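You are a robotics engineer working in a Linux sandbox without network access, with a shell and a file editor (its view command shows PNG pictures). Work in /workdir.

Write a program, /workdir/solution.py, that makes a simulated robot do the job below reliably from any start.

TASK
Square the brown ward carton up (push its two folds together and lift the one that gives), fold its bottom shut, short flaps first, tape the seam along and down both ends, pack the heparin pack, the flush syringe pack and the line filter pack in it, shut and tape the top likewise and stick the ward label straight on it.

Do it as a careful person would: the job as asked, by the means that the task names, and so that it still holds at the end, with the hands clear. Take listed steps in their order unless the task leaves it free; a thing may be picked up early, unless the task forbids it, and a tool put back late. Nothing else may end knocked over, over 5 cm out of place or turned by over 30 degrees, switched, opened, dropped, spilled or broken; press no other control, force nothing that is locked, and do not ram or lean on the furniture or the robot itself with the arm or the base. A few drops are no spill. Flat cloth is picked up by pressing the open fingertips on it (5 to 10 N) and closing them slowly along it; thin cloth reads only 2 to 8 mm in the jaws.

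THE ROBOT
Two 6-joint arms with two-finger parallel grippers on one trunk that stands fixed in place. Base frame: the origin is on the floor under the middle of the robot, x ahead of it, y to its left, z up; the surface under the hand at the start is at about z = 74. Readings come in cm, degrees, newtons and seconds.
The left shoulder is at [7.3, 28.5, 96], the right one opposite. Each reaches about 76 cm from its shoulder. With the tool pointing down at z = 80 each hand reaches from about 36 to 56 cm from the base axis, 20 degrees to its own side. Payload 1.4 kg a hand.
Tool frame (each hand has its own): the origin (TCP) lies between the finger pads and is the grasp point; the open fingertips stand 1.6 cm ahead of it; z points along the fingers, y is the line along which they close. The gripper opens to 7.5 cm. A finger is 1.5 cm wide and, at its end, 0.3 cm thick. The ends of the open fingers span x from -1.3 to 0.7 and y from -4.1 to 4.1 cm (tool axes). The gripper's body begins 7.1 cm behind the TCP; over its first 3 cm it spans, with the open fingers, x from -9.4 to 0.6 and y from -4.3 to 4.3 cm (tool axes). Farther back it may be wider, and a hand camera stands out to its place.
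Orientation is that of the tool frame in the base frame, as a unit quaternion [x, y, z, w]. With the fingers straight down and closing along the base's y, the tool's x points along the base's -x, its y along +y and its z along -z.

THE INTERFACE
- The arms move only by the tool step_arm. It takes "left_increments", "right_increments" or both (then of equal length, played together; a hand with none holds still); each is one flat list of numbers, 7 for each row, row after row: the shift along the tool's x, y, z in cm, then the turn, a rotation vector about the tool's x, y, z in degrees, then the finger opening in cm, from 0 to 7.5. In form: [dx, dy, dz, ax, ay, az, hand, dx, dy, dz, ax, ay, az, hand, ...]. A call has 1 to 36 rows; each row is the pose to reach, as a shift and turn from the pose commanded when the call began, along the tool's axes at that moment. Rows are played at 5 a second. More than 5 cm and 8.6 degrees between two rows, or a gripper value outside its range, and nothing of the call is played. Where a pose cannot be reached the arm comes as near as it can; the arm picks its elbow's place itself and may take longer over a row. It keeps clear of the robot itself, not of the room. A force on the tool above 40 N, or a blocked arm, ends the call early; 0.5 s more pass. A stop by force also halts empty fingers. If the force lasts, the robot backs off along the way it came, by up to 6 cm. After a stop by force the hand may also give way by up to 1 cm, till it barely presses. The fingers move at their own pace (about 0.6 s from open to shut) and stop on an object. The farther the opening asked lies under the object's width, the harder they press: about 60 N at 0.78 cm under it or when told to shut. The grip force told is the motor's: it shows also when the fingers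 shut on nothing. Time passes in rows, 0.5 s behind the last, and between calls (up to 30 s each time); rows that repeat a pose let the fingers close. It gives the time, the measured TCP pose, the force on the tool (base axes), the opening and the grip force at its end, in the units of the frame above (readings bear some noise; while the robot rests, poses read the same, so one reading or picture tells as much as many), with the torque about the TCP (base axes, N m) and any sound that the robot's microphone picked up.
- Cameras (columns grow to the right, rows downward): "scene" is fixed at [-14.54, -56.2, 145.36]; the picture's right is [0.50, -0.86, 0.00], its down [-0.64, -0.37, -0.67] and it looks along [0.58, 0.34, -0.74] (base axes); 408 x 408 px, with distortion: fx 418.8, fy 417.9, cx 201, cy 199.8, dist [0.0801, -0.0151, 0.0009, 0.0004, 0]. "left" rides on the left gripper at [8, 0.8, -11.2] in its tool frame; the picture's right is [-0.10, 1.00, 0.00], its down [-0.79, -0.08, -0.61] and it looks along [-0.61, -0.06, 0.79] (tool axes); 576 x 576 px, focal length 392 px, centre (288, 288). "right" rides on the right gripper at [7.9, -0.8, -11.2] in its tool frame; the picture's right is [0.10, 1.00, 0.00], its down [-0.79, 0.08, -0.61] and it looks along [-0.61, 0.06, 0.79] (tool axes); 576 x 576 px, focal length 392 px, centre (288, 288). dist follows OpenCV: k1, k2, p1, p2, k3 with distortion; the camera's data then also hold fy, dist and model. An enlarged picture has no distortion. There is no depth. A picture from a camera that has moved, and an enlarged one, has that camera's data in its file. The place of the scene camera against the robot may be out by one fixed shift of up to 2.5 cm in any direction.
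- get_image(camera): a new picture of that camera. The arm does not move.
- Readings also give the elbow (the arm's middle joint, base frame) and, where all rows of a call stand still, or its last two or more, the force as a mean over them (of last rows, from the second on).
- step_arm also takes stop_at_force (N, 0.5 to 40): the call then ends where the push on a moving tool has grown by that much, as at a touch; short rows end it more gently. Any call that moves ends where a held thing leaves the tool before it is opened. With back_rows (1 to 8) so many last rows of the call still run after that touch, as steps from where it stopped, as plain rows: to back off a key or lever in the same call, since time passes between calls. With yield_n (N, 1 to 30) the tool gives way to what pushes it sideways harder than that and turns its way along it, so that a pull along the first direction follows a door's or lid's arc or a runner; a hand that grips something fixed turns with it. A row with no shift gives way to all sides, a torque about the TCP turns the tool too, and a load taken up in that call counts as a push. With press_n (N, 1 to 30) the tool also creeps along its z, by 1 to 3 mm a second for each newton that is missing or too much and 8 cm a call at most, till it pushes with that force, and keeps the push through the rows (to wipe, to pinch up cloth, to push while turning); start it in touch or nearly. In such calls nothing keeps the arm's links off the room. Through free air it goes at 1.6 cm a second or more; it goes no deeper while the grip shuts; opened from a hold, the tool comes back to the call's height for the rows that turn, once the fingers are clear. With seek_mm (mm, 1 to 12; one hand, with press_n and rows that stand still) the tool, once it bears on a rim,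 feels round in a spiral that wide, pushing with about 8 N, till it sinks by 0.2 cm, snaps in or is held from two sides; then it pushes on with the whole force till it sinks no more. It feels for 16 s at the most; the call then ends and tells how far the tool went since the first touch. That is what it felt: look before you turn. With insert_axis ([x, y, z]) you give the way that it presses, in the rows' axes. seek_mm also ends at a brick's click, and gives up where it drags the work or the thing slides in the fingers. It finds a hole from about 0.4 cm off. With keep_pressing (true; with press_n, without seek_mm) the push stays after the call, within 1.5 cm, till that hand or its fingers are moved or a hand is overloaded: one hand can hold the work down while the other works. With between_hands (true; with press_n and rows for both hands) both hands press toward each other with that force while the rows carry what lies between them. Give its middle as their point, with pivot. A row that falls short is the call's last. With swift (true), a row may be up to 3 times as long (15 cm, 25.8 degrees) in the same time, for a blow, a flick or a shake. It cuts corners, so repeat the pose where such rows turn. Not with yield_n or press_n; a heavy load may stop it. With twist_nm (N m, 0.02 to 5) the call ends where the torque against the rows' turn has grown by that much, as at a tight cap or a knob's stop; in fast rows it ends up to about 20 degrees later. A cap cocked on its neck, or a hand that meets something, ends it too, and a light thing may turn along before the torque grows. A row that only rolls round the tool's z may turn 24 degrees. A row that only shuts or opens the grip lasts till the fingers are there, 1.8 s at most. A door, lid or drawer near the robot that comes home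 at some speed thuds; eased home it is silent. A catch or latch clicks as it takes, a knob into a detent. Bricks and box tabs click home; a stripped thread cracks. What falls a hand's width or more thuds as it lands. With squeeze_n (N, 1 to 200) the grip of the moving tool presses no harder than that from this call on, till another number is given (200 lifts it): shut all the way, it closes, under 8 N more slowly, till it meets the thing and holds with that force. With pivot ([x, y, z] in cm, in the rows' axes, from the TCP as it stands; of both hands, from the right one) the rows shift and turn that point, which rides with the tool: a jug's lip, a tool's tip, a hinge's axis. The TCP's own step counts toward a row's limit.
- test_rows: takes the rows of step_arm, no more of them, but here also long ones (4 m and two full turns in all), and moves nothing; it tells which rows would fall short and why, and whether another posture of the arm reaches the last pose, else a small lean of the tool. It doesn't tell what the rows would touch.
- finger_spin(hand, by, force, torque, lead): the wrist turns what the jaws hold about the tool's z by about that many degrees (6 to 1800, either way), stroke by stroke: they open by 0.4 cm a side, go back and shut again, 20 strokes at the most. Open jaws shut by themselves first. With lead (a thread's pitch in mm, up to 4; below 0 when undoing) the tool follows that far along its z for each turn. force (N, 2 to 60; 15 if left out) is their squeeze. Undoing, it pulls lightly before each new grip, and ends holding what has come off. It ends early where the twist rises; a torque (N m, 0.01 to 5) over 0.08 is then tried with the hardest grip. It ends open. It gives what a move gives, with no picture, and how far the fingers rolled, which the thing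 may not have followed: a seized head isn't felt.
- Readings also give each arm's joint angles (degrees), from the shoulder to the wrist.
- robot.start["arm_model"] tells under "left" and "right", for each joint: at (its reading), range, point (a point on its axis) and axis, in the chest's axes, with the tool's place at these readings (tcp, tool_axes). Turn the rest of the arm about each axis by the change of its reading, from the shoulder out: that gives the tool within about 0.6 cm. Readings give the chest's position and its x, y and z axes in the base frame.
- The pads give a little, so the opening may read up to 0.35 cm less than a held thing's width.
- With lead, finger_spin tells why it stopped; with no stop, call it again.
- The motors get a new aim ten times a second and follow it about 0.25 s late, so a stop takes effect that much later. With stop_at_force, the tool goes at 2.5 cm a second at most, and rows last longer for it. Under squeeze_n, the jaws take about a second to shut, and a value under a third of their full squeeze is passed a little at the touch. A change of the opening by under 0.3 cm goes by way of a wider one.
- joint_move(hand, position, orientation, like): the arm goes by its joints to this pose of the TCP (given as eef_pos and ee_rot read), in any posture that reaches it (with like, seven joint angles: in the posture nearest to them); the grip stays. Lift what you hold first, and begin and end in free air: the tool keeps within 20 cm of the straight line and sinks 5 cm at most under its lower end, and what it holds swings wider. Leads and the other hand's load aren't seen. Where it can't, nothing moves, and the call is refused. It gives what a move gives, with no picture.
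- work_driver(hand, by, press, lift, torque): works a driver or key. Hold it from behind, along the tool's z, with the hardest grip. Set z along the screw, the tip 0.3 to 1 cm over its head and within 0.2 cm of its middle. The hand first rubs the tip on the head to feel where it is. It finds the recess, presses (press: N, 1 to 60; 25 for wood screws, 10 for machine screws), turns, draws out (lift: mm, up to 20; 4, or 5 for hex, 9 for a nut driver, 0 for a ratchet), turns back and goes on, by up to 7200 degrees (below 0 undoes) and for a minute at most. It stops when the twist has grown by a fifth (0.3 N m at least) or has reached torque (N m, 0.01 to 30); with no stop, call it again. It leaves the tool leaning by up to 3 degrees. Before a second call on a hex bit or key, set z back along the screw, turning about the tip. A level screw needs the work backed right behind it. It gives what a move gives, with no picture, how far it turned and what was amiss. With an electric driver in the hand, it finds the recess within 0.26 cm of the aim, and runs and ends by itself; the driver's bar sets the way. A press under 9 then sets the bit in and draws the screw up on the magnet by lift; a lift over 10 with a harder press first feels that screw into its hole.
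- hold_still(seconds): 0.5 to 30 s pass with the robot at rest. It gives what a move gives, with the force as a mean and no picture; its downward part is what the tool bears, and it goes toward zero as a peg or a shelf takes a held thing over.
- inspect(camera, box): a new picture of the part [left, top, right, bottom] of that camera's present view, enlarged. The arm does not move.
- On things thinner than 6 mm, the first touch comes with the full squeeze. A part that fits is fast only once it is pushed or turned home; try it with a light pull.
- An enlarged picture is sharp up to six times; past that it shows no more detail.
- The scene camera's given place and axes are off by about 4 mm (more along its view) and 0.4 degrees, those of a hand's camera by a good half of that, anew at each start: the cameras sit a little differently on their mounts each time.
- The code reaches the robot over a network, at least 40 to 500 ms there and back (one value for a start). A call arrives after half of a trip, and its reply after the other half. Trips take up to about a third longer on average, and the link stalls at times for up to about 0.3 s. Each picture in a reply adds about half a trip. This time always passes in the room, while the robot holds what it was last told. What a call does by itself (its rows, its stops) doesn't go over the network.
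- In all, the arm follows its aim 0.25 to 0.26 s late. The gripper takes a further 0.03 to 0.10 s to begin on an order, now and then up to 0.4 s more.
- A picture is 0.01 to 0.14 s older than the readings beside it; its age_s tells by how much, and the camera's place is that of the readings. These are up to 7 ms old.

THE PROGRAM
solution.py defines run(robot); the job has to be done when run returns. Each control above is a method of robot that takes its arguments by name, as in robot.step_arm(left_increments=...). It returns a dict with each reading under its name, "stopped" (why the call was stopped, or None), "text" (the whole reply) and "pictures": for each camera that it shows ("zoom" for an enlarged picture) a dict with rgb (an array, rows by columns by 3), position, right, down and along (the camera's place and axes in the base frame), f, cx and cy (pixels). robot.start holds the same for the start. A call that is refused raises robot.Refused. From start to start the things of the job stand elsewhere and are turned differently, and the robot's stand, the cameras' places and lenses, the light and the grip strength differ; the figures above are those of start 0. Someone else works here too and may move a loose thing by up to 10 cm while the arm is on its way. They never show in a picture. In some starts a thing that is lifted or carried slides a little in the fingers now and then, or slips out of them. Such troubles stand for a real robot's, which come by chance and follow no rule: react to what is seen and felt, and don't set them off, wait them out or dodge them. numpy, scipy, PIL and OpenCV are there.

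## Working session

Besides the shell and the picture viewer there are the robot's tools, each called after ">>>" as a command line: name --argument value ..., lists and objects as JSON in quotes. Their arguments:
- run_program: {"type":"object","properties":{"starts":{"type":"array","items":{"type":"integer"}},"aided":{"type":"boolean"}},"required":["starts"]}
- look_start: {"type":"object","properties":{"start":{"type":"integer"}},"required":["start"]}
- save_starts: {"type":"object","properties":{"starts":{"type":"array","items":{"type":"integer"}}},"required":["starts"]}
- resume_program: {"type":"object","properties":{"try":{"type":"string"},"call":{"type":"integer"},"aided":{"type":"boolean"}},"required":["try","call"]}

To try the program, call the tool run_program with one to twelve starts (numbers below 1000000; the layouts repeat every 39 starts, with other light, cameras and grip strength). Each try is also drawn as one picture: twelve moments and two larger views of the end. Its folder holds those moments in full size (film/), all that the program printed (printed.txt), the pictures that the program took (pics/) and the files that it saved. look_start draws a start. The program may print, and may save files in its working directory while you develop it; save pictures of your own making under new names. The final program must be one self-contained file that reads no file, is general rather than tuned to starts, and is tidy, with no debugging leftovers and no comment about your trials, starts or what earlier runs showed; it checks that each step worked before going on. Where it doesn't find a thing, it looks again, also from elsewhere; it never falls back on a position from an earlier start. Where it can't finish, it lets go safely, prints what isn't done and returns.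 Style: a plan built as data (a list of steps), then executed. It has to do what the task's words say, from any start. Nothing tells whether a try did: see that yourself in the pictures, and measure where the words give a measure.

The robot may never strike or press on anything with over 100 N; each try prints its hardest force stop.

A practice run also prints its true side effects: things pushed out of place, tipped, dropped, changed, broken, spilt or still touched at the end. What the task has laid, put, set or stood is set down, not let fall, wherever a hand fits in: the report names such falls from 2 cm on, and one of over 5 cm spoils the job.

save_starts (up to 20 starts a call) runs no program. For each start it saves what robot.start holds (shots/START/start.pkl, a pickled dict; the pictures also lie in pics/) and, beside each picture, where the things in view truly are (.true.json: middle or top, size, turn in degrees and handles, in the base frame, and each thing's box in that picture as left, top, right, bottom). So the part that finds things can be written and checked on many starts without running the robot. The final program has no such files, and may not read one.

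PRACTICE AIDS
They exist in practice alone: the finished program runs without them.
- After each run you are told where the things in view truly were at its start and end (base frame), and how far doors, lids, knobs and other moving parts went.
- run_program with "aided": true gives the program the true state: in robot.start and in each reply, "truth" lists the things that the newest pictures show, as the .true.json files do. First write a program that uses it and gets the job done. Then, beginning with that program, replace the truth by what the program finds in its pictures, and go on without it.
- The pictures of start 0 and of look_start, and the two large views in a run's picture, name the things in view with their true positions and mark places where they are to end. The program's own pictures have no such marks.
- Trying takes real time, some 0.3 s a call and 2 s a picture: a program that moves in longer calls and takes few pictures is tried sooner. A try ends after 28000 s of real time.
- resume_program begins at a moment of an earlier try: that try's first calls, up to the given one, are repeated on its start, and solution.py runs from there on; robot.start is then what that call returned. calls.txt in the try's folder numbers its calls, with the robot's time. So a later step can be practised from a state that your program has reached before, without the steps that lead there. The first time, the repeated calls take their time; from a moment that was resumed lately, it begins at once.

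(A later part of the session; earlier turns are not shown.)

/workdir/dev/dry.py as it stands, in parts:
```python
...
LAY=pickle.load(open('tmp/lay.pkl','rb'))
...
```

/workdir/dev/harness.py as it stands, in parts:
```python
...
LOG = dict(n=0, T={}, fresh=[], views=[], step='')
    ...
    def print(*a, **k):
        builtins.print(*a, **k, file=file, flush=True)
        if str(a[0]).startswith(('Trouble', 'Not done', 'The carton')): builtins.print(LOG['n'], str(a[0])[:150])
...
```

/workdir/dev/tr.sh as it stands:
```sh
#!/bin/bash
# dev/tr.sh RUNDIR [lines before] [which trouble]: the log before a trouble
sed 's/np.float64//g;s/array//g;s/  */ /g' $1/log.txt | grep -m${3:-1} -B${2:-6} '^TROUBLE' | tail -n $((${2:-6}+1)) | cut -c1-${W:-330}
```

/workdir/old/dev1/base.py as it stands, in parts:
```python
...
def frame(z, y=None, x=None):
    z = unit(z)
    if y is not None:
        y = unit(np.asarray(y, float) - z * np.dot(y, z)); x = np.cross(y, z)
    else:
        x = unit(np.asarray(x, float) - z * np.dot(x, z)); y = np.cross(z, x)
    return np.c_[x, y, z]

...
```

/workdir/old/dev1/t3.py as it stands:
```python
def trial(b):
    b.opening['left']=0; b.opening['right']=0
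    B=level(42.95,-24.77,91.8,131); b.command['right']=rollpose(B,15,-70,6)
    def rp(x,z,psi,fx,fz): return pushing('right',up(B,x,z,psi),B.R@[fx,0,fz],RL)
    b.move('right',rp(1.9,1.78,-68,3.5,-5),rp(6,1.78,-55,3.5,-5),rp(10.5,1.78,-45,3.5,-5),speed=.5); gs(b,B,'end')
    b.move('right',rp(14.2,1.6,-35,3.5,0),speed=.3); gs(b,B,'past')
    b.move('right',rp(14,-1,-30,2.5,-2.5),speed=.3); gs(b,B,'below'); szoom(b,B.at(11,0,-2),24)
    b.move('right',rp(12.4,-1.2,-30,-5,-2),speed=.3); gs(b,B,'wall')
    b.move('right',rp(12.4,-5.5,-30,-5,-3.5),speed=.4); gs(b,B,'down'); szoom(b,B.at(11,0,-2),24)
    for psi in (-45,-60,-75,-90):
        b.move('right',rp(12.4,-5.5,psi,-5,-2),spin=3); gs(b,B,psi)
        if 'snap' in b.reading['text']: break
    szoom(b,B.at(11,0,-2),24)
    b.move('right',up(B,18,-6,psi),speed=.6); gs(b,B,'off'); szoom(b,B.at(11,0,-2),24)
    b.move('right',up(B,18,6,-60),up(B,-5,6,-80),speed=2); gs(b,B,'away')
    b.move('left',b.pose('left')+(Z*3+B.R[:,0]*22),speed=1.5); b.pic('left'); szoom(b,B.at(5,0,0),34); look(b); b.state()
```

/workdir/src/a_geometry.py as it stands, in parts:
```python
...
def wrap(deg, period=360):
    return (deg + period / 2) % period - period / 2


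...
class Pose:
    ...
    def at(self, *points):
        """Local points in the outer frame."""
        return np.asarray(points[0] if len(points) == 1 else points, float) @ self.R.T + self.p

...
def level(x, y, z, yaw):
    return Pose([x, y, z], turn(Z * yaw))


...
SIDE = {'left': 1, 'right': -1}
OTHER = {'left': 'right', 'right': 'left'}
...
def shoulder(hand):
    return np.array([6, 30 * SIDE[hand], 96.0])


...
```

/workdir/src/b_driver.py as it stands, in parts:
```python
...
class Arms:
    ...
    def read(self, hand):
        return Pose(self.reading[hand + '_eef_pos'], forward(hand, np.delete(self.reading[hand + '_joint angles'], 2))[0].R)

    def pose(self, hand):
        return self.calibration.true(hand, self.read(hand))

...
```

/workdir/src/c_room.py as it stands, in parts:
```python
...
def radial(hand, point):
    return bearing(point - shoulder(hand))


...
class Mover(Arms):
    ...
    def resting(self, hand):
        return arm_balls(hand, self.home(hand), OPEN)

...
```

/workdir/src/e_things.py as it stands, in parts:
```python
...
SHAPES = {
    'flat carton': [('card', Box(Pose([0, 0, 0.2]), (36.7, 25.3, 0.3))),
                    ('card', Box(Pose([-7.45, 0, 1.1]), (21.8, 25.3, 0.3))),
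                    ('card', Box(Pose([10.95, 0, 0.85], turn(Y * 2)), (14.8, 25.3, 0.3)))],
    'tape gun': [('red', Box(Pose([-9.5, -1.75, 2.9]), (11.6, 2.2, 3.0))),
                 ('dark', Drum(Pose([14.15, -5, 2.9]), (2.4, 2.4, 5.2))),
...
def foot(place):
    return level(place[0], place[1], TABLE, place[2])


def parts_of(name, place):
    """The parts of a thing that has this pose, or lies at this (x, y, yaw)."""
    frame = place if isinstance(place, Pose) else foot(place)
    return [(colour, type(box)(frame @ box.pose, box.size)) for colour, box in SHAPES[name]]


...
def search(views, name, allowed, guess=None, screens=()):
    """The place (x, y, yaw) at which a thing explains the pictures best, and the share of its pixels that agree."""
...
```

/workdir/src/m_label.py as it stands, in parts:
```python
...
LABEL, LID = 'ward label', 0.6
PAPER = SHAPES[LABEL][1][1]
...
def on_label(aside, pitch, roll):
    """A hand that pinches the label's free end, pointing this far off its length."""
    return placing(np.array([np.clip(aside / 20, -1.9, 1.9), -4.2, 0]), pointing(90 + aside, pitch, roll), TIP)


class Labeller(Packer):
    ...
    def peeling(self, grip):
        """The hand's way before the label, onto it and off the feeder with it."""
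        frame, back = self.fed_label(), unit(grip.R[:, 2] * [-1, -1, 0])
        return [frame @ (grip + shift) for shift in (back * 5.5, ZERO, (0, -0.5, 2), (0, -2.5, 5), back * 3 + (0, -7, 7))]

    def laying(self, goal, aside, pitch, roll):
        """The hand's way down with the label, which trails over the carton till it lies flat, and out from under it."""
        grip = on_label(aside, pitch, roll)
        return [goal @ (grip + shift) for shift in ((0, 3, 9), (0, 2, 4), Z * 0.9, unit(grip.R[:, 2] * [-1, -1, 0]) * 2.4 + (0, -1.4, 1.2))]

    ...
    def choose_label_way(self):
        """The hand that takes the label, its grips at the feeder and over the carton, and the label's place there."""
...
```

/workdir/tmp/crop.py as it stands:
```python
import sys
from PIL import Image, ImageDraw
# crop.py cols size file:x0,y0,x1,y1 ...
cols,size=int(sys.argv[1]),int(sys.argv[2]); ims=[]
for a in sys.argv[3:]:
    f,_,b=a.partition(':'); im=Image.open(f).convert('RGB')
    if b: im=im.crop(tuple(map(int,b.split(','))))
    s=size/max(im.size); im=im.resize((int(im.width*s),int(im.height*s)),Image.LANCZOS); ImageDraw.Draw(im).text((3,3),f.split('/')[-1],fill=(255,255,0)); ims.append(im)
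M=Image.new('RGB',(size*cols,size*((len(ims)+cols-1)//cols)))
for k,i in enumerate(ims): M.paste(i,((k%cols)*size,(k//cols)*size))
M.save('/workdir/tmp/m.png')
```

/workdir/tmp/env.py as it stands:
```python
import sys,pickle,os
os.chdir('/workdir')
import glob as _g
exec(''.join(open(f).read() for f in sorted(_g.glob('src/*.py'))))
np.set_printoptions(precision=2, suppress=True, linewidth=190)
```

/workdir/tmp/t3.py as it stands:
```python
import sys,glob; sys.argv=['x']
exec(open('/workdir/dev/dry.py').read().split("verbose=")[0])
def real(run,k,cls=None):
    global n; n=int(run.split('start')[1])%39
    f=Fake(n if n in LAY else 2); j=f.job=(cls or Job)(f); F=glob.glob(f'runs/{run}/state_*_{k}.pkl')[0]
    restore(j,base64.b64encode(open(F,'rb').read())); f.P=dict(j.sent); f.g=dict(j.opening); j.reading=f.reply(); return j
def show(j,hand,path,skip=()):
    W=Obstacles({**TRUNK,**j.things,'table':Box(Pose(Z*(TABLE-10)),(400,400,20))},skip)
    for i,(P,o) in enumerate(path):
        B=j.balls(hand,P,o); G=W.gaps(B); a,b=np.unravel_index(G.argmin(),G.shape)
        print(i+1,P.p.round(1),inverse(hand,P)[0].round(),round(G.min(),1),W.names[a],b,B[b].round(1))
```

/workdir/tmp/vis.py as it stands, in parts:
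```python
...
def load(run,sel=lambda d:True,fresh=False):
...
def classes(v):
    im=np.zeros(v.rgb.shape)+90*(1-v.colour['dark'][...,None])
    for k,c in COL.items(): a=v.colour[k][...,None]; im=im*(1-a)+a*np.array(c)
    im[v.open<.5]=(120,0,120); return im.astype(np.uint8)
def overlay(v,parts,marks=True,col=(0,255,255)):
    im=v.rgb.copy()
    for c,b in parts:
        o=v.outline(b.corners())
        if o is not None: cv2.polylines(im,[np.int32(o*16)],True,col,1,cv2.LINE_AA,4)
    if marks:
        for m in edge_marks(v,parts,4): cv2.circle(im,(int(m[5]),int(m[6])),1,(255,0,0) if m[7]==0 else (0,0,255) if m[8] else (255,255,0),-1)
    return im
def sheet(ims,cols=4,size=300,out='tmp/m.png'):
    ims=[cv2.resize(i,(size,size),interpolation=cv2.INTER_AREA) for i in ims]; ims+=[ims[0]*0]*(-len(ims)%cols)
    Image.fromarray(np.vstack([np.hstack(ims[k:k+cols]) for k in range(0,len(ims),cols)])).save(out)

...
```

```bash
cd /workdir; cat > tmp/t4.py <<'E'
exec(open('/workdir/tmp/t3.py').read())
j=real('093_start11',15); print(j.places[LABEL],j.carton.values,LOG['T']['ward label'])
for hand in SIDE:
    gauge=j.gauge(hand,3,(LABEL+' 1',),j.resting(OTHER[hand]))
    R=sorted([(gauge([p+Z*.3 for p in j.peeling(on_label(a,p_,r))]),(a,p_,r)) for a in range(-90,91,10) for p_ in (0,8,15,22,30) for r in (-90,90)],reverse=True)[:6]
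    for r,g in R: print(hand,g,np.round(r[0],1),r[1],[(round(gauge([p+Z*.3])[0],1),gauge([p+Z*.3])[1]) for p in j.peeling(on_label(*g))])
print(SHAPES[LABEL][0][1].pose.p,SHAPES[LABEL][0][1].size,PAPER.pose.p,PAPER.size)
for n in sorted(LAY):
    t=LAY[n].get('ward label')
    if t is not None:
        t=t if not isinstance(t,dict) else [*t['centre'][:2],t['yaw']]
        p=foot(t).at(PAPER.pose.p+[0,-4.2,0])
        print(n,np.round(t),[(round(np.hypot(*(p-shoulder(h))[:2])),round(wrap(radial(h,p)-t[2]-90))) for h in SIDE],end=' | ')
E
OMP_NUM_THREADS=1 python3 tmp/t4.py 2>&1 | sed 's/np.float64//g'; grep "label" runs/093_start11/log.txt | tail -5 | cut -c1-200
```

```text
[  78.45   -9.96 -122.46] [ 40.77 -23.35 123.63   0.34  90.    89.96  90.    90.  ] {'name': 'ward label', 'centre': [77.2, -9.1, 81.5], 'size': [7.6, 11.4, 0.0], 'yaw': -123.0, 'tilt': 0, 'foot_top_z': [81.4, 81.6]}
left (20, 8, -90) -0.3 reach [((3.7), 'left base'), ((-0.3), 'reach'), ((1.1), 'reach'), ((3.7), 'left base'), ((3.4), 'left base')]
left (-10, 8, 90) -0.4 reach [((1.8), 'left wall'), ((-0.4), 'reach'), ((1.0), 'reach'), ((2.1), 'left wall'), ((3.4), 'left wall')]
left (20, 15, -90) -0.4 reach [((3.5), 'left base'), ((-0.4), 'reach'), ((0.8), 'reach'), ((3.6), 'left base'), ((3.5), 'left base')]
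left (10, 8, -90) -0.5 reach [((4.0), 'left base'), ((-0.5), 'reach'), ((0.9), 'reach'), ((4.0), 'left base'), ((3.8), 'left base')]
left (-10, 15, 90) -0.5 reach [((1.8), 'left wall'), ((-0.5), 'reach'), ((0.7), 'reach'), ((2.0), 'left wall'), ((3.3), 'left wall')]
left (10, 15, -90) -0.6 reach [((3.8), 'left base'), ((-0.6), 'reach'), ((0.6), 'reach'), ((3.9), 'left base'), ((3.8), 'left base')]
right (30, 30, 90) 1.8 ward label 0 [((3.2), 'reach'), ((1.8), 'ward label 0'), ((2.6), 'ward label 0'), ((3.2), 'reach'), ((2.5), 'reach')]
right (30, 30, -90) 1.8 ward label 0 [((3.5), 'right base'), ((1.8), 'ward label 0'), ((2.5), 'reach'), ((3.6), 'right base'), ((3.4), 'right base')]
right (40, 30, 90) 1.8 ward label 0 [((4.6), 'right base'), ((1.8), 'ward label 0'), ((2.5), 'ward label 0'), ((4.5), 'right base'), ((4.1), 'reach')]
right (40, 30, -90) 1.8 ward label 0 [((3.9), 'right base'), ((1.8), 'ward label 0'), ((2.5), 'ward label 0'), ((3.8), 'right base'), ((3.9), 'right base')]
right (30, 22, -90) 1.7 ward label 0 [((3.5), 'right base'), ((1.7), 'ward label 0'), ((2.4), 'ward label 0'), ((3.5), 'right base'), ((3.4), 'right base')]
right (30, 22, 90) 1.7 ward label 0 [((2.3), 'carton outer flap'), ((1.7), 'ward label 0'), ((2.4), 'ward label 0'), ((3.7), 'reach'), ((3.2), 'reach')]
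[0.  2.6 3.7] [11.6 11.2  7.4] [0.  0.  7.5] [ 7.6  11.4   0.05]
0 [  61.  -15. -102.] [(68, -29), (53, 29)] | 1 [  75.  -19. -150.] [(81, 26), (68, 72)] | 2 [  70.  -11. -135.] [(72, 13), (65, 65)] | 3 [  72.  -21. -169.] [(80, 43), (66, 91)] | 4 [  70.   -2. -142.] [(67, 27), (69, 79)] | 5 [  72.  -12. -127.] [(74, 5), (66, 55)] | 6 [  74.  -14. -135.] [(77, 12), (67, 61)] | 7 [  64.  -26. -162.] [(77, 30), (57, 80)] | 8 [  67.   -7. -135.] [(67, 14), (63, 69)] | 9 [  77.  -16. -116.] [(81, -7), (69, 39)] | 10 [  76.   -5. -148.] [(74, 33), (73, 81)] | 11 [  77.   -9. -123.] [(77, 4), (72, 52)] | 12 [  67.   -7. -135.] [(67, 14), (63, 69)] | 13 [  72.   -0. -145.] [(69, 32), (72, 82)] | 14 [  77.  -11. -135.] [(78, 16), (72, 63)] | 15 [  72.  -18. -151.] [(77, 26), (65, 75)] | 16 [  78.   -9. -148.] [(79, 31), (74, 77)] | 17 [ 54.  33. -71.] [(45, -17), (76, 35)] | 18 [  70.  -18. -135.] [(76, 9), (63, 59)] | 19 [  74.  -14. -135.] [(77, 12), (67, 61)] | 20 [  74.  -14. -135.] [(77, 12), (67, 61)] | 21 [  70.  -22. -125.] [(79, -4), (62, 45)] | 22 [  79.  -14. -128.] [(81, 7), (72, 53)] | 23 [  71.  -14. -145.] [(75, 22), (66, 72)] | 24 [  72.  -23. -109.] [(81, -21), (63, 27)] | 25 [  60.   -9. -135.] [(62, 10), (56, 71)] | 26 [  77.   -9. -148.] [(78, 31), (73, 77)] | 27 [  78.  -26. -135.] [(87, 7), (69, 51)] | 28 [  73.  -14. -153.] [(76, 31), (68, 80)] | 29 [  70.  -18. -135.] [(76, 9), (63, 59)] | 30 [  68.  -10. -112.] [(69, -12), (61, 42)] | 31 [  70.  -18. -135.] [(76, 9), (63, 59)] | 32 [  74.  -21. -135.] [(81, 8), (66, 55)] | 33 [  70.   -7. -148.] [(70, 29), (67, 81)] | 34 [  72.  -17. -122.] [(76, -4), (64, 46)] | 35 [  65.  -13. -114.] [(69, -13), (58, 43)] | 36 [  63.  -18. -135.] [(70, 5), (56, 61)] | 37 [  68.  -34. -129.] [(85, -7), (59, 37)] | 38 [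  70.  -32. -124.] [(84, -11), (60, 35)] | Trouble while trying to stick the label on: no hand can take the label to the carton
TROUBLE 722 Trouble ['stick_label:2364', 'peel_label:2283', 'choose_label_way:2278']
Trouble while trying to stick the label on: no hand can take the label to the carton
TROUBLE 730 Trouble ['stick_label:2364', 'peel_label:2283', 'choose_label_way:2278']
Not done: stick the label on; put the tape gun back; clear the hands
```

```bash
cd /workdir; cat > tmp/t4.py <<'E'
exec(open('/workdir/tmp/t3.py').read())
j=real('093_start11',15); hand='right'
gauge=j.gauge(hand,3,(LABEL+' 1',),j.resting(OTHER[hand])); g2=j.gauge(hand,1,(),j.resting(OTHER[hand]))
for a in range(-20,71,10):
    r=max((gauge([p+Z*.3 for p in j.peeling(on_label(a,p_,-90))]),p_) for p_ in (8,15,22,30))
    print(a,round(r[0][0],1),r[0][1],r[1],end=': ')
    for y,yaw in ((2.8,90),(-2.8,90),(2.8,-90),(-2.8,-90)):
        spot=level(0,y,LID,yaw)
        r=max((g2([p+Z*.8 for p in j.laying(j.carton.frame@spot,a,p_,-90)]),p_) for p_ in (15,24,33))
        print(round(r[0][0],1),r[0][1],r[1],end=' | ')
    print()
E
OMP_NUM_THREADS=1 python3 tmp/t4.py 2>&1 | sed 's/np.float64//g'
```

```text
-20 -30.8 reach 30: -1.1 reach 33 | -3.7 reach 33 | -2.1 reach 33 | -3.6 reach 33 | 
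-10 -16.4 reach 8: 1.1 carton inner flap 33 | 0.0 reach 33 | -3.8 reach 33 | -4.8 reach 33 | 
0 -10.1 reach 8: 1.1 carton inner flap 33 | 1.1 carton outer flap 33 | -5.8 reach 33 | -8.9 reach 33 | 
10 -4.4 reach 8: 1.1 carton inner flap 33 | 1.1 carton outer flap 33 | -9.6 reach 33 | -10.8 reach 33 | 
20 0.7 reach 8: 1.1 carton inner flap 33 | 1.1 carton outer flap 33 | -9.8 reach 33 | -11.1 reach 33 | 
30 1.8 ward label 0 30: 1.1 carton inner flap 33 | 1.1 carton outer flap 33 | -11.7 reach 33 | -13.9 reach 33 | 
40 1.8 ward label 0 30: 1.1 carton inner flap 33 | 1.1 carton outer flap 33 | -11.7 reach 33 | -16.9 reach 33 | 
50 1.6 ward label 0 30: 1.1 carton inner flap 33 | 1.1 carton outer flap 33 | -11.8 reach 33 | -18.8 reach 33 | 
60 1.5 ward label 0 30: -0.3 right base 33 | 1.1 carton outer flap 33 | -12.6 reach 33 | -20.1 reach 33 | 
70 1.1 ward label 0 30: -1.3 right base 33 | 0.8 right base 33 | -13.0 reach 33 | -20.7 reach 33 | 
```

```bash
cd /workdir; sed 's/np.float64//g;s/array//g;s/  */ /g' runs/093_start11/log.txt | sed -n '/== 14/,$p' | cut -c1-200 | head -8; cat > tmp/t4.py <<'E'
exec(open('/workdir/tmp/t3.py').read())
j=real('093_start11',15); print(j.choose_label_way())
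E
OMP_NUM_THREADS=1 python3 tmp/t4.py 2>&1 | sed 's/np.float64//g' | tail -5; python3 - <<'E'
import pickle
D=pickle.load(open('/workdir/runs/093_start11/views.pkl','rb'))
for d in D[-14:]: print(d['n'],d['step'],d['hand'],d['job'][0]['ward label'].round(1),d['job'][1][0].round(1)[:3])
E
```

```text
== 14 tape #708 349s cpu 102 
 carton [ 40.8 -23.2 123.9 0.2 90. 90. 90. 90. ] 289 0.95 ('miss', ([ 0.4, -0.5, 0.1]), 'btf=90 ftf=90 ltf=90 lw=90 rtf=90 rw=90')
 label way right (30, 15, -90) (30, 15, -90) [ 0. -2.8 0.6] 90.0 0.5 0.9
 label way right (30, 15, -90) (30, 15, -90) [0. 2.8 0.6] 90.0 0.5 1.1
Trouble while trying to stick the label on: no hand can take the label to the carton
TROUBLE 714 Trouble ['stick_label:2364', 'peel_label:2283', 'choose_label_way:2278']
 carton [ 40.9 -23.2 123.7 0. 84.4 86.3 89.9 86.4] 272 0.98 ('miss', ([ 0.5, -0.5, -0.1]), 'btf=90 ftf=90 ltf=90 lw=90 rtf=90 rw=90')
 carton [ 40.9 -23.3 123.8 0. 84.4 86.3 89.9 86.4] 273 0.99 ('miss', ([ 0.5, -0.5, -0. ]), 'btf=90 ftf=90 ltf=90 lw=90 rtf=90 rw=90')
   label way right (30, 15, -90) (30, 15, -90) [ 0.  -2.8  0.6] 90.0 0.5 0.9
   label way right (30, 15, -90) (30, 15, -90) [0.  2.8 0.6] 90.0 0.5 1.1
('right', (30, 15, -90), (30, 15, -90), <__main__.Pose object at 0x7fa67d4630b0>)
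704 tape left [  78.5  -10.  -122.5] [ 40.9 -23.1 123.7]
706 tape right [  78.5  -10.  -122.5] [ 40.9 -23.1 123.7]
708 tape left [  78.5  -10.  -122.5] [ 40.9 -23.1 123.9]
710 stick_label left [  78.5  -10.  -122.5] [ 40.8 -23.4 123.6]
711 stick_label right [  78.5  -10.  -122.5] [ 40.8 -23.4 123.6]
714 stick_label right [  78.5  -10.  -122.5] [ 40.8 -23.2 123.9]
718 stick_label left [  82.5   -9.7 -211.8] [ 40.8 -23.2 123.9]
720 stick_label right [  82.5   -9.7 -211.8] [ 40.8 -23.2 123.9]
721 stick_label left [  82.5   -9.7 -211.8] [ 40.9 -23.2 123.7]
722 stick_label right [  82.5   -9.7 -211.8] [ 40.9 -23.2 123.7]
726 stick_label left [  82.5   -9.7 -211.8] [ 40.9 -23.3 123.8]
728 stick_label right [  82.5   -9.7 -211.8] [ 40.9 -23.3 123.8]
729 stick_label left [  82.5   -9.7 -211.8] [ 40.9 -23.4 123.8]
730 stick_label right [  82.5   -9.7 -211.8] [ 40.9 -23.4 123.8]
```

```bash
cd /workdir; sed -n '/^SHAPES/,/^class Desk/p' src/e_things.py; cat > tmp/t5.py <<'E'
exec(open('/workdir/tmp/vis.py').read())
V=load('runs/093_start11',lambda d:d['n']==714); v=V[0]
sheet([overlay(v,parts_of(LABEL,[78.5,-10,-122.5])),overlay(v,parts_of(LABEL,[82.5,-9.7,-211.8])),classes(v)],3,450)
print(search(V,LABEL,lambda p:True,np.array([78.5,-10,-122.5])))
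E
python3 tmp/t5.py
```

```text
SHAPES = {
    'flat carton': [('card', Box(Pose([0, 0, 0.2]), (36.7, 25.3, 0.3))),
                    ('card', Box(Pose([-7.45, 0, 1.1]), (21.8, 25.3, 0.3))),
                    ('card', Box(Pose([10.95, 0, 0.85], turn(Y * 2)), (14.8, 25.3, 0.3)))],
    'tape gun': [('red', Box(Pose([-9.5, -1.75, 2.9]), (11.6, 2.2, 3.0))),
                 ('dark', Drum(Pose([14.15, -5, 2.9]), (2.4, 2.4, 5.2))),
                 ('tape', Box(level(11.0, -1.5, 2.9, -58), (6.6, 0.1, 4.8))),
                 ('tape', Drum(Pose(HUB - Z * 2.5), (10.5, 10.5, 4.8))),
                 ('red', Drum(Pose(HUB), (7, 7, 0.1)))],
    'ward label': [('dark', Box(Pose([0, 2.6, 3.7]), (11.6, 11.2, 7.4))),
                   ('white', Box(Pose([0, 0, 7.5]), (7.6, 11.4, 0.05)))],
    **{name: [('pack', Box(Pose(Z * size[2] / 2), size))] for name, (_, size) in PACKS.items()}}
BALLS = {name: np.vstack([box.balls() for _, box in parts]) for name, parts in SHAPES.items()}
MARKS = {'flat carton': ('card', 0.8), 'tape gun': ('red', HUB[2]), 'ward label': ('dark', 5),
         **{name: (colour, size[2] - 0.7) for name, (colour, size) in PACKS.items()}}


def foot(place):
    return level(place[0], place[1], TABLE, place[2])


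def parts_of(name, place):
    """The parts of a thing that has this pose, or lies at this (x, y, yaw)."""
    frame = place if isinstance(place, Pose) else foot(place)
    return [(colour, type(box)(frame @ box.pose, box.size)) for colour, box in SHAPES[name]]


class Cover:
    """Scores how well parts cover the pixels of their colours."""

    def __init__(self, views, colours, scale=4, screens=()):
        self.views, self.colours, self.scale = views, list(colours), scale
        self.evidence = [[view.evidence(colour, scale, screens) for colour in self.colours] for view in views]

    def sums(self, parts):
        """The evidence under the parts, and how many pixels that can be seen they cover."""
        total = area = 0
        corners = [box.corners() for _, box in parts]
        for view, evidence in zip(self.views, self.evidence):
            canvas = view.paint(corners, self.scale, [1 + self.colours.index(colour) for colour, _ in parts])
            left, top, width, height = cv2.boundingRect(canvas)
            window = np.s_[top:top + height, left:left + width]
            for k, layer in enumerate(evidence):
                under = layer[window][canvas[window] == k + 1]
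                total, area = total + under.sum(), area + np.abs(under).sum()
        return total, area


def blobs(views, colour, height):
    """The middles and areas (cm2) of the patches of a colour, taken to lie at this height over the table."""
    found = []
    for view in views:
        mask = cv2.morphologyEx(np.uint8(view.colour[colour] * view.open > 0.5), cv2.MORPH_OPEN, np.ones((2, 2)))
        _, _, stats, middles = cv2.connectedComponentsWithStats(mask)
        for pixels, middle in zip(stats[1:, 4], middles[1:]):
            if pixels > 12:
                here, right, down = view.ground([middle, middle + [1, 0], middle + [0, 1]], TABLE + height)
                if np.linalg.norm(here - view.eye.p) < 80:
                    found.append((here, pixels * abs(cross(right - here, down - here)[2])))
    return sorted(found, key=lambda blob: -blob[1])


def search(views, name, allowed, guess=None, screens=()):
    """The place (x, y, yaw) at which a thing explains the pictures best, and the share of its pixels that agree."""
    colour, height = MARKS[name]
    least = {'card': 60, 'dark': 15}.get(colour, 12 if name == 'tape gun' else 0.4)
    seeds = []
    for spot, area in blobs(views, colour, height):
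        if area > least and allowed(spot) and all(np.linalg.norm(spot - seed) > 3 for seed in seeds):
            seeds.append(spot)
    anchor = HUB[:2] if name == 'tape gun' else np.zeros(2)
    cover = Cover(views, {colour for colour, _ in SHAPES[name]}, 2 if name in PACKS else 4, screens)

    def placed(values):
        return np.r_[values[:2] - turn(Z * values[2])[:2, :2] @ anchor, values[2]]

    def score(values):
        return cover.sums(parts_of(name, placed(values)))[0]

    period = 360 if name in ('tape gun', 'ward label') else 180
    starts = [(*seed[:2], yaw) for seed in seeds[:7] for yaw in range(0, period, 30)]
    tries = sorted((climb(score, start, (2.5, 2.5, 15), 1) for start in starts), key=lambda pair: -pair[0])[:6]
    starts = [values for _, values in tries] + ([] if guess is None else [np.r_[level(*guess[:2], 0, guess[2]).at(*anchor, 0)[:2], guess[2]]])
    best = None
    for total, values in (climb(score, start, (1.2, 1.2, 8), 3) for start in starts):
        parts = parts_of(name, placed(values))
        share = 0.5 + 0.5 * total / max(1, cover.sums(parts)[1])
        if name in PACKS:
            bands = [(view.colour[colour] * view.paint([parts[0][1].corners()])).sum() for view in views]
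            total *= min(1, sum(bands) / (0.04 * max(total, 1) * 4))
        askew = name == 'flat carton' and guess is not None and abs(wrap(values[2] - guess[2], 180)) > 50
        if total > 30 and allowed(values) and not askew and (best is None or total * share ** 4 > best[0]):
            best = total * share ** 4, placed(values), share
    return best and best[1:]


# ---------------------------------------------------------------- the table and what stands on it for good

CELL = 0.5
GRID = np.stack(np.meshgrid(np.arange(-30, 110, CELL), np.arange(-100, 70, CELL), [TABLE], indexing='ij'), axis=-1)[:, :, 0]


def floor_plan(views):
    """For each cell of the table's plane: whether any view shows bare table there, and whether any shows white."""
    bare, white = np.zeros((2, *GRID.shape[:2]), np.float32)
    for view in views:
        pixels = view.project(GRID)
        near = (view.eye.local(GRID)[..., 2] > 5) & (np.linalg.norm(GRID - view.camera.p, axis=2) < 80)
        for plan, colour in ((bare, 'table'), (white, 'white')):
            np.maximum(plan, sample(view.colour[colour] * view.open, pixels) * near, out=plan)
    bare = cv2.morphologyEx(np.uint8(bare > 0.6), cv2.MORPH_OPEN, np.ones((5, 5)))
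    _, patches, stats, _ = cv2.connectedComponentsWithStats(bare)
    bare = (stats[patches, 4] * CELL ** 2 > 80) & (patches > 0)
    return bare, (white > 0.5) & ~bare


class Desk:
(array([  79.4,  -10. , -126.5]), np.float32(0.9391396))
```

View /workdir/tmp/m.png

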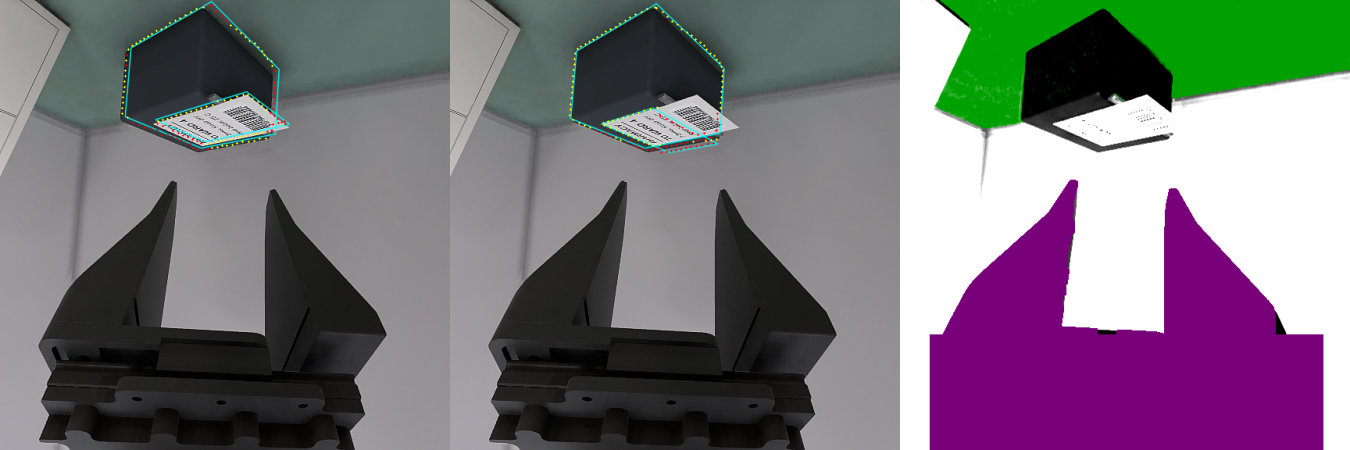

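```bash
cd /workdir; for d in runs/092_start* runs/091_start* runs/090_start*; do [ -f $d/log.txt ] && grep -q "label left" $d/log.txt && (echo $d; sed 's/np.float64//g;s/array//g;s/  */ /g' $d/log.txt | grep "label way\|label seen\|label held\|label left" | sed 's/ [lrb]\[.*//' | sed 's/.*label way/way/; s/label seen \[[^(]*/seen /' | tail -7 | cut -c1-90 | tr '\n' ';'; echo); done; cat src/g_slide.py
```

```text
runs/092_start1
way right ((30, 15, -90), 15) [ 0. -2.8 0.6] 90.0 0.7; seen ('true', ([ 0. , -3.6, 1.2]), 92, 9, [85.0, 87.0], True); seen ('true', ([-0.1, -2.9, 1.2]), 88, 9, [85.0, 87.1], True);#678 label held ('true', ([ 0.1, -3.1, 1.2]), 92, 20, [85.0, 87.1], True);#682 label left ('true', ([ 0.1, -2.9, 0.2]), 91, 0, [85.0, 85.1], True); seen ('true', ([ 0.1, -2.8, 0.2]), 91, 0, [85.0, 85.1], True);
runs/092_start10
way right ((50, 15, -90), 24) [ 0. -2.8 0.6] 90.0 1.0; seen ('true', ([-0. , -3. , 1.3]), 91, 5, [85.0, 87.2], True);#745 label held ('true', ([ 0.1, -3. , 1.3]), 92, 10, [85.0, 87.2], True);#749 label left ('true', ([ 0.2, -2.9, 0.2]), 93, 0, [85.0, 85.1], True); seen ('true', ([ 0.1, -2.8, 0.2]), 92, 0, [85.0, 85.0], True);
runs/092_start2
way right ((20, 15, -90), 15) [0. 2.8 0.6] 90.0 0.7; seen ('true', ([0.1, 2.3, 1.3]), 92, 11, [84.9, 87.2], True); seen ('true', ([0.3, 2.6, 1.3]), 86, 11, [84.9, 87.2], True);#668 label held ('true', ([0.4, 2.7, 1.1]), 86, 6, [84.9, 86.8], True);#672 label left ('true', ([0.4, 2.8, 0.2]), 86, 0, [85.0, 85.0], True); seen ('true', ([0.4, 2.8, 0.2]), 86, 0, [85.0, 85.0], True);
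runs/092_start22
way right ((30, 15, -90), 15) [ 0. -2.8 0.6] 90.0 0.7; seen ('true', ([ 0. , -3.3, 1.2]), 92, 10, [85.0, 87.1], True); seen ('true', ([ 0.8, -2.8, 1.2]), 90, 10, [85.0, 87.1], True);#664 label held ('true', ([ 0.8, -2.8, 1.2]), 90, 9, [85.0, 87.0], True);#668 label left ('true', ([ 0.9, -2.7, 0.3]), 90, 0, [85.0, 85.2], True); seen ('true', ([ 0.9, -2.6, 0.2]), 90, 0, [85.0, 85.1], True);
runs/092_start9
way right ((10, 15, -90), 15) [ 0. -2.8 0.6] 90.0 0.7; seen ('true', ([ 0.1, -3.7, 1.3]), 91, 11, [85.0, 87.1], True); seen ('true', ([-0.3, -2.7, 1.2]), 87, 10, [85.0, 87.0], True);#678 label held ('true', ([-0.3, -2.7, 1.2]), 87, 3, [85.0, 87.1], True);#682 label left ('true', ([ 3.6, -2.1, 1.1]), 80, 9, [85.0, 86.9], True); seen ('true', ([-0.2, -8.7, 11.2]), 41, 90, [89.6, 102.5], True);way right ((10, 15, -90), 33) [-1.5 -2.8 0.6] 90.0 0.7;


# ---------------------------------------------------------------- sliding things over the table under a fingertip

STEPS = [(i, j) for i in (-1, 0, 1) for j in (-1, 0, 1) if i or j]
SHIFTS = np.stack(np.meshgrid(*[np.arange(-33, 33.1, 1.5)] * 2, [0], indexing='ij'), axis=-1)[:, :, 0]
PRESS_SPOTS = {'flat carton': [(x, y, 1.1) for x in (-8, 0, 9) for y in (-4, 4)], 'tape gun': [HUB + heading(a) * 2.4 for a in range(0, 360, 90)],
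               **{name: [np.array([s * (size[0] / 2 - 2.2), 0, size[2]]) for s in (0, -1, 1)] for name, (_, size) in PACKS.items()}}


class Slider(Scene):
    def slide_way(self, name, accept):
        """The frames along the easiest way to a place that is accepted."""
        start = foot(self.places[name])
        balls, obstacles = carried(start, BALLS[name]), Obstacles({**self.things, **(TRUNK if name in PACKS else {})}, (name,))
        gaps = np.array([obstacles.gaps((balls + np.insert(row, 3, 0, axis=1)[:, None]).reshape(-1, 4)).min(axis=0).reshape(len(row), -1).min(axis=1)
                         for row in SHIFTS])
        spots = start.p + SHIFTS
        reach = np.min([np.linalg.norm(spots - shoulder(hand) * [1, 1, 0] - Z * TABLE, axis=2) for hand in SIDE], axis=0)
        toll = 1 + 12 * ramp(gaps, 2.5, 0) + 200 * ramp(gaps, 0, -4) + 500 * ((self.desk.margin(spots) < 4) | (reach > 69))
        cost, home = np.full(gaps.shape, np.inf), (len(gaps) // 2,) * 2
        cost[home] = 0
        for _ in range(70):
            around = np.pad(cost, 1, constant_values=np.inf)
            cost = np.min([cost] + [np.roll(around, step, (0, 1))[1:-1, 1:-1] + toll * np.hypot(*step) for step in STEPS], axis=0)
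        for cell in zip(*np.unravel_index(np.argsort(cost, axis=None), cost.shape)):
            if cost[cell] < 450 and (gaps[cell] > 1.5 or cell == home) and accept(start + SHIFTS[cell]):
                cells = [cell]
                while cells[-1] != home:
                    cells.append(min((tuple(np.clip(np.add(cells[-1], step), 0, len(cost) - 1)) for step in STEPS), key=cost.__getitem__))
                shifts = np.array([SHIFTS[cell] for cell in cells[::-1]])
                shifts[1:-1] = (shifts[:-2] + shifts[1:-1] + shifts[2:]) / 3
                return [start + shift for shift in shifts]
        return None

    def slide_poses(self, frames, choice):
        spot, R = choice
        return [placing(frame.at(spot), frame.R @ frames[0].R.T @ R, TIP) for frame in frames]

    def slide_choice(self, name, frames, **options):
        """The hand, and its spot on the thing and its axes, that suit this way best; and the room they leave."""
        flat, results = name == 'flat carton', []
        keys = [frames[k] for k in sorted({0, len(frames) // 3, 2 * len(frames) // 3, len(frames) - 1})]
        for hand in SIDE:
            point = frames[len(frames) // 2].p
            if flat:
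                ways = postures(hand, point, (-40, -20, 0, 20, 40), (55, 70)) + postures(hand, point, (0,), (90,), range(-90, 91, 30))
            else:
                ways = postures(hand, point, (-36, -18, 0, 18, 36), (48, 54, 66, 80, 95), (-90, -45, 0, 45, 90), 66)
            # A wide thing follows best when it is pressed at its front; a pack, which may tip, in its middle.
            costs = [0.4 * abs(spot[0]) if name in PACKS else 0.04 * (frames[0].at(spot) - frames[-1].at(spot)) @ frames[0].R @ unit(spot)
                     for spot in PRESS_SPOTS[name]]
            choices = [(cost + more, (spot, R)) for cost, R in ways for more, spot in zip(costs, PRESS_SPOTS[name])]
            results.append((*self.best(hand, choices, lambda choice: [pose + Z * 0.5 for pose in self.slide_poses(keys, choice)], enough=1.8,
                                       opening=OPEN * flat, skip=(name, 'table')[:1 + flat], other=self.resting(OTHER[hand]), **options), hand))
        _, choice, room, _, hand = max(results, key=lambda result: result[0])
        return hand, choice, room

    def slide(self, name, frames, force):
        """Slides a thing along the frames and finds it anew. Stops short where no hand can follow."""
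        hand, choice, room = self.slide_choice(name, frames)
        while room < 0.3 and len(frames) > 4:
            frames = frames[:len(frames) * 2 // 3]
            hand, choice, room = self.slide_choice(name, frames)
        if room < 0.1:
            raise Trouble('no hand gets at the ' + name)
        print('   slide', name, hand, frames[0].p[:2], frames[-1].p[:2], round(frames[-1].yaw - frames[0].yaw), 'room', round(room, 1))  #dev
        self.rest(OTHER[hand])
        back = Z * 3 - choice[1][:, 2] * 3
        self.arrive(hand, self.slide_poses(frames, choice)[0] + back, OPEN * (name == 'flat carton'))
        seen = self.command[hand]
        if self.locate(name, hand, self.look(hand)) > 2.5:
            return
        found = foot(self.places[name])
        error = found.at(choice[0]) - frames[0].at(choice[0])
        poses = [pose + error * (1 - k / len(frames)) for k, pose in enumerate(self.slide_poses(frames, choice))]
        if self.command[hand].gap(seen)[0] > 3:
            self.travel(hand, poses[0] + back)
        self.move(hand, poses[0] + Z * 1.8, speed=2)
        self.settle(hand, tries=1)
        sink = self.touch(hand, poses[0] + Z * 0.8, -Z) - 0.8
        ahead = [ZERO] + [unit(b.p - a.p + 1e-6) for a, b in zip(poses, poses[1:])]
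        self.move(hand, *[pushing(hand, pose - Z * sink, (way * 0.35 - Z) * force) for pose, way in zip(poses, ahead)], speed=1.2, spin=3, rows=2)
        self.move(hand, poses[-1] + Z * 1.5, poses[-1] + back, speed=1.5)
        self.put(name, (*frames[-1].p[:2], self.places[name][2] + wrap(frames[-1].yaw - frames[0].yaw)))
        self.locate(name, hand, self.look(hand))

    def shift_until(self, name, accept, force=7):
        """Slides a thing until its place is accepted; accept(frame, slack) is asked with more slack for a place yet to be reached."""
        for _ in range(5):
            if accept(foot(self.places[name]), 0):
                return
            frames = self.slide_way(name, lambda frame: accept(frame, 1))
            if not frames:
                raise Trouble('there is no way to slide the ' + name)
            self.slide(name, frames, force)
        raise Trouble('the %s does not slide where it should' % name)
```

```bash
cd /workdir; for n in 17 12 11 18; do echo "--$n"; W=300 dev/tr.sh runs/093_start$n 4; done | sed 's/ [lrb]\[[^]]*\]//g; s/[bflr]bf=90 //g'; cat src/l_pack.py
```

```text
--17
 packed 35 {'heparin pack': (([ 5.5, -4.1, -8. ]), -4, 0)}
== 8 pack #405 148s cpu 103 
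 slide flush syringe pack left [27.05 35.41] [42.05 14.41] 0 room 2.0
 touch 0.2 0.16 touch 0.5 0.47 touch 0.8 0.58 touch 1.1 0.75 touch 1.4 1.0Trouble while trying to pack the flush syringe pack: stopped in row 1 (left hand): the force on the tool passed its limit at 49 N (the readings are from after the stop); the commanded pose is now the measured one
TROUBLE 417 Trouble ['pack:2201', 'fetch_pack:2135', 'shift_until:1313', 'slide:1298', 'touch:431', 'move:411', 'play:376']
--12
== 1 square_up #106 239s cpu 30 
 slide tape gun right [ 4.9 -48.4] [ 4.9 -51.4] 0 room 1.8
 touch 0.2 0.3 touch 0.5 0.43 touch 0.8 0.53 touch 1.1 0.67 touch 1.4 0.71 stage [ 5. -48. -36.] [ 4. -52. -33.] [ 16. -56. -23.]
Trouble while trying to lay the tape gun ready: stopped in row 3 (right hand): the force on the tool passed its limit at 40 N (the readings are from after the stop); the commanded pose is now the measured one
TROUBLE 125 Trouble ['stage_gun:1853', 'turn_gun:1822', 'take:1763', 'move:411', 'play:376']
--11
#322 carried [43.5, -26.7, 79.5] -79.0 90 ltf=1 lw=88 rtf=6 rw=88
 carton [ 36.5 -28.7 101.4 2.2 2.3 -2.7 7.5 0.6] 215 0.94 ('miss', ([ 0.5, -0.2, 0.5]), 'lw=88 rtf=6 rw=88')
 slide heparin pack left [55.36 8.07] [52.36 6.57] 0 room 4.1
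 touch 0.2 0.34 touch 0.5 0.7 touch 0.8 0.84 touch 1.1 1.29 touch 1.4 1.63 touch 1.7 1.98 touch 2.0 2.32 touch 2.3 2.64 touch 2.6 3.03 touch 2.9 3.39Trouble while trying to pack the heparin pack: the left hand felt nothing where it should have touched
TROUBLE 341 Trouble ['pack:2201', 'fetch_pack:2135', 'shift_until:1313', 'slide:1298', 'touch:437']
--18
#649 pinched inner [ 0. -9.3 5.8] [ 0. 0.97 -0.26] [51.1, -21.9, 79.5] -71.0 90 btf=29 ftf=46 ltf=87 lw=90 rtf=86 rw=90
#652 twisted 58 [53.3, -24.0, 81.6] -69.0 77 btf=53 ftf=47 ltf=87 lw=90 rtf=88 rw=90
 carton [ 44.5 -24.8 109.3 0.6 86. 29.6 83.9 45. ] 243 0.95 ('miss', ([ 0.7, -0.1, 1.6]), 'btf=29 ftf=46 ltf=87 lw=90 rtf=86 rw=90')
Trouble while trying to fold the top's long flaps: the inner flap does not fold
TROUBLE 659 Trouble ['fold_long_flaps:1702', 'work_flap:1685']


# ---------------------------------------------------------------- packing

FLOOR, PACK_SQUEEZE = 0.9, 25
# The hand's way down into the carton, in its frame: x (toward the camera), y, z, the hand's lean toward its camera and toward the robot, its turn.
OUTER_ROW = [(-0.8, -2, 15.5, 8, 14, 0), (-0.8, -2.4, 1, 8, 14, 0), (-2.4, -3.6, -2.8, 12, 15, 0), (-2.9, -4.2, -6.2, 12, 15, 0)]
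INNER_ROW = [(-0.8, 0, 15.5, 8, 12, 0), (-0.8, 1, 1, 8, 2, 4), (-2.3, 2.7, -2.8, 12, 0, 6), (-2.7, 3, -6.6, 12, 0, 4)]
# For each pack: that way, and toward which end of the carton the camera stands out.
BERTHS = {'heparin pack': (OUTER_ROW, -1), 'flush syringe pack': (INNER_ROW, 1), 'line filter pack': (OUTER_ROW, 1)}
PACK_GRIPS = [(abs(lean - 12) * 0.02 + abs(cant) * 0.025, (end, lean, cant)) for end in (1, -1) for lean in (4, 12, 20) for cant in (-10, 0, 10)]


def pack_grip(name, end, lean, cant):
    """A grip toward one end of a pack, with the hand leaning toward its camera and canted sideways."""
    length, _, height = PACKS[name][1]
    return Pose([min(length / 2 - 1.2, 7.9 - length / 2) * end, 0, height - 0.7], turn(Z * 90 * (1 - end)) @ turn(X * cant) @ turn(Y * lean) @ axes(-Z, x=X))


class Packer(Carrier):
    def choose_pack_site(self):
        """The carton is drawn in toward the right arm, which can then reach down into it, and the packs find room behind it."""
        fixed = Obstacles({**TRUNK, **self.things}, ('carton',))

        def cost(place):
            body = carried(foot(place), BODY)
            room = min(fixed.nearest(np.vstack([body, carried(foot(place), TURN_ROOM)]))[0], self.desk.margin(body[:, :3]).min() + 2)
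            left, right = np.hypot(*(foot(place).at(X * 11) - shoulder('left'))[:2]), np.hypot(*(foot(place).p - shoulder('right'))[:2])
            return max(0, 1 - room) * 2 + max(0, left - 58) * 0.8 + abs(right - 30.5) * 0.3 + abs(place[2] - 100) * 0.05

        self.pack_site = min((self.turn_site + shift for shift in product(range(-10, 3), range(-8, 5), (-12, -6, 0, 6))), key=cost)
        print('   pack site', self.pack_site, round(cost(self.pack_site), 1))  #dev

    def best_grip(self, name, frame):
        """The best grip on a pack, and the room it leaves; none for which the elbow would have to sink toward the carton."""
        grips = [(cost, choice) for cost, choice in PACK_GRIPS if inverse('right', frame @ pack_grip(name, *choice))[0][1] < 67]
        return self.best('right', grips, lambda choice: self.grip_keys(frame, pack_grip(name, *choice)),
                         opening=OPEN, skip=(name, 'table'), other=self.resting('left'), apart=3, enough=1.5)[1:3]

    def fetch_pack(self, name):
        if name == self.dropped:
            self.locate(name, 'right')
        for _ in range(6):
            self.shift_until(name, lambda frame, slack: self.best_grip(name, frame)[1] > 0.5 + 0.7 * slack)
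            self.rest('left')
            (end, lean, cant), _ = self.best_grip(name, foot(self.places[name]))
            grip = pack_grip(name, end, lean, cant)
            print('   grip', name, self.places[name], end, lean, cant, round(_, 1))  #dev
            lift = foot(self.places[name]).R @ pack_grip(name, end, lean, 0).R[:, 2] * -5
            if self.hover(name, grip, OPEN) and self.take(name, grip, OPEN, PACKS[name][1][1], lift, PACK_SQUEEZE):
                self.hold, self.lying = pack_grip(name, 1, lean, 0), self.lying + Z * 90 * (1 - end)
                self.load['right'] = carried(self.hold.inverse(), BALLS[name])
                return
        raise Trouble('the %s could not be taken' % name)

    def way_in(self, name):
        keys, end = BERTHS[name]
        keys = [self.carton.frame @ Pose([x * end, y, z], turn(X * -cant) @ turn(Z * (90 * (1 - end) + yaw)) @ turn(Y * lean) @ axes(-Z, x=X))
                for x, y, z, lean, cant, yaw in keys]
        return keys[:1] + [one.toward(two, (k + 1) / count) for one, two, count in zip(keys, keys[1:], (7, 3, 7)) for k in range(count)]

    def carton_stays(self):
        """The left hand looks whether the carton still stands where it was."""
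        fit = self.fit_carton(self.watch('left', self.carton.frame.at(0, 0, -1), 44, 55), self.carton, 2)
        return fit.count > 40 and fit.match > 0.75 and np.linalg.norm((fit.values - self.carton.values)[:3] / (1, 1, 4)) < 1.3

    def lower(self, name):
        """Takes the pack down into the carton step by step and lets it go there. False, if the hand was held up on the way."""
        way = self.way_in(name)
        sink = TABLE + FLOOR - parts_of(name, way[-1] @ self.hold.inverse())[0][1].corners()[:, 2].min()
        way, lag = way[:-7] + [pose + Z * sink * (k + 1) / 7 for k, pose in enumerate(way[-7:])], 0
        self.settle('right')
        for k, pose in enumerate(way):
            try:
                self.move('right', pose, speed=0.7)
            except Trouble:
                break
            if k in (7, 10, 17): print(' ', k, self.carton.frame.R.T @ (self.pose('right').p - pose.p), end='')  #dev
            lag, before = self.pose('right').p[2] - pose.p[2], lag
            if lag > 0.9 or lag > before + 0.3 and k > len(way) - 5:
                break
        arrived = not self.holds() or self.pose('right').p[2] < way[-1].p[2] + 1.6
        print(' lowered', k, round(lag, 2), arrived)  #dev
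        if arrived:
            insist(self.grip, 'right', PACKS[name][1][1] + 1.2)
            self.release()
        insist(self.move, 'right', self.command['right'] @ Pose(Z * -2.5), *[pose for pose in way[::-1] if pose.p[2] > way[k].p[2] + 2.5], speed=2)
        return arrived

    def lies_packed(self, name):
        """Whether the carton shows something pale inside, away from the packs that went in before this one."""
        self.travel('right', self.way_in(name)[0])
        view, = self.look('right')
        spots = np.array([(x, y, -6.2) for x in np.arange(-9.5, 10) for y in np.arange(-6, 7)])
        for earlier in list(PACKS)[:list(PACKS).index(name)]:
            keys, end = BERTHS[earlier]
            middle = (keys[-1][0] - pack_grip(earlier, 1, 12, 0).p[0]) * end, keys[-1][1]
            spots = spots[(abs(spots[:, :2] - middle) > np.divide(PACKS[earlier][1][:2], 2) + 1).any(axis=1)]
        pixels = view.project(self.carton.frame.at(spots))[None]
        area = (sample(view.colour['pale'] * view.open, pixels) > 0.5).sum()
        print('   packed', area, {k: (self.carton.frame.local(t['centre']).round(1), round(wrap(t['yaw'] - self.carton.frame.yaw, 180)), t['tilt']) for k, t in LOG['T'].items() if k == name})  #dev
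        return area > 15

    def pack(self, name):
        if name == self.dropped and self.lies_packed(name):
            self.put(name, None)
            return
        if self.held != name:
            self.straighten('pack_site')
            self.fetch_pack(name)
        for just_seen in (False, True, True):
            self.arrive('right', self.way_in(name)[0])
            self.keep_hold()
            if (just_seen or self.carton_stays()) and self.lower(name):
                break
            self.find_carton()
            if np.linalg.norm((self.carton.values[:3] - self.pack_site) / (1, 1, 2)) > 6:
                raise Trouble('the carton has left its site')
        else:
            raise Trouble('the %s does not go down into the carton' % name)
        if not self.lies_packed(name):
            self.put(name, (*self.carton.values[:2], 0))
            self.dropped = name
            raise Trouble('the %s is not to be seen in the carton' % name)
```

```bash
cd /workdir; python3 tmp/crop.py 4 340 runs/093_start16/pics/743_scene.png:160,85,240,165 runs/093_start16/pics/747_scene.png:140,70,240,170 runs/093_start16/pics/755_left.png:170,0,400,230 runs/093_start16/pics/763_right.png; python3 - <<'E'
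import pickle
D=pickle.load(open('/workdir/runs/093_start16/views.pkl','rb'))
for d in D[-24:-14]: print(d['n'],d['hand'],d['width'],d['job'][0]['ward label'].round(1),{k:(t['centre'],t['yaw'],t['tilt']) for k,t in d['T'].items() if 'label' in k or 'feed' in k})
E
```

```text
685 left 0.0 [ 80.2  -8.6 214.2] {'ward label': ([78.4, -8.9, 81.5], -148.0, 0), 'label feeder': ([79.8, -11.1, 77.7], -148.0, 0)}
687 left 0.0 [ 80.2  -8.6 214.2] {'ward label': ([78.4, -8.9, 81.5], -148.0, 0), 'label feeder': ([79.8, -11.1, 77.7], -148.0, 0)}
688 right 4.47 [ 80.2  -8.6 214.2] {'ward label': ([78.4, -8.9, 81.5], -148.0, 0), 'label feeder': ([79.8, -11.1, 77.7], -148.0, 0)}
691 right 4.47 [ 80.2  -8.6 214.2] {'ward label': ([78.4, -8.9, 81.5], -148.0, 0), 'label feeder': ([79.8, -11.1, 77.7], -148.0, 0)}
695 right 2.97 [ 80.6  -8.9 213.4] {'ward label': ([78.4, -8.9, 81.5], -148.0, 0), 'label feeder': ([79.8, -11.1, 77.7], -148.0, 0)}
714 left 0.0 [ 79.7  -9.6 212.3] {'ward label': ([42.5, -19.9, 86.0], -126.0, 3), 'label feeder': ([61.2, -8.7, 77.7], -122.0, 0)}
720 left 0.0 [ 79.7  -9.6 212.3] {'ward label': ([15.1, -46.5, 91.3], 120.0, 90), 'label feeder': ([61.2, -8.7, 77.7], -122.0, 0)}
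722 right 0.01 [ 79.7  -9.6 212.3] {'ward label': ([28.2, -25.3, 100.4], -170.0, 89), 'label feeder': ([61.2, -8.7, 77.7], -122.0, 0)}
724 left 0.0 [ 79.7  -9.6 212.3] {'ward label': ([28.2, -25.2, 100.4], -169.0, 91), 'label feeder': ([61.2, -8.7, 77.7], -122.0, 0)}
726 right 0.01 [ 79.7  -9.6 212.3] {'ward label': ([26.0, -24.1, 100.5], -165.0, 89), 'label feeder': ([61.2, -8.7, 77.7], -122.0, 0)}
```

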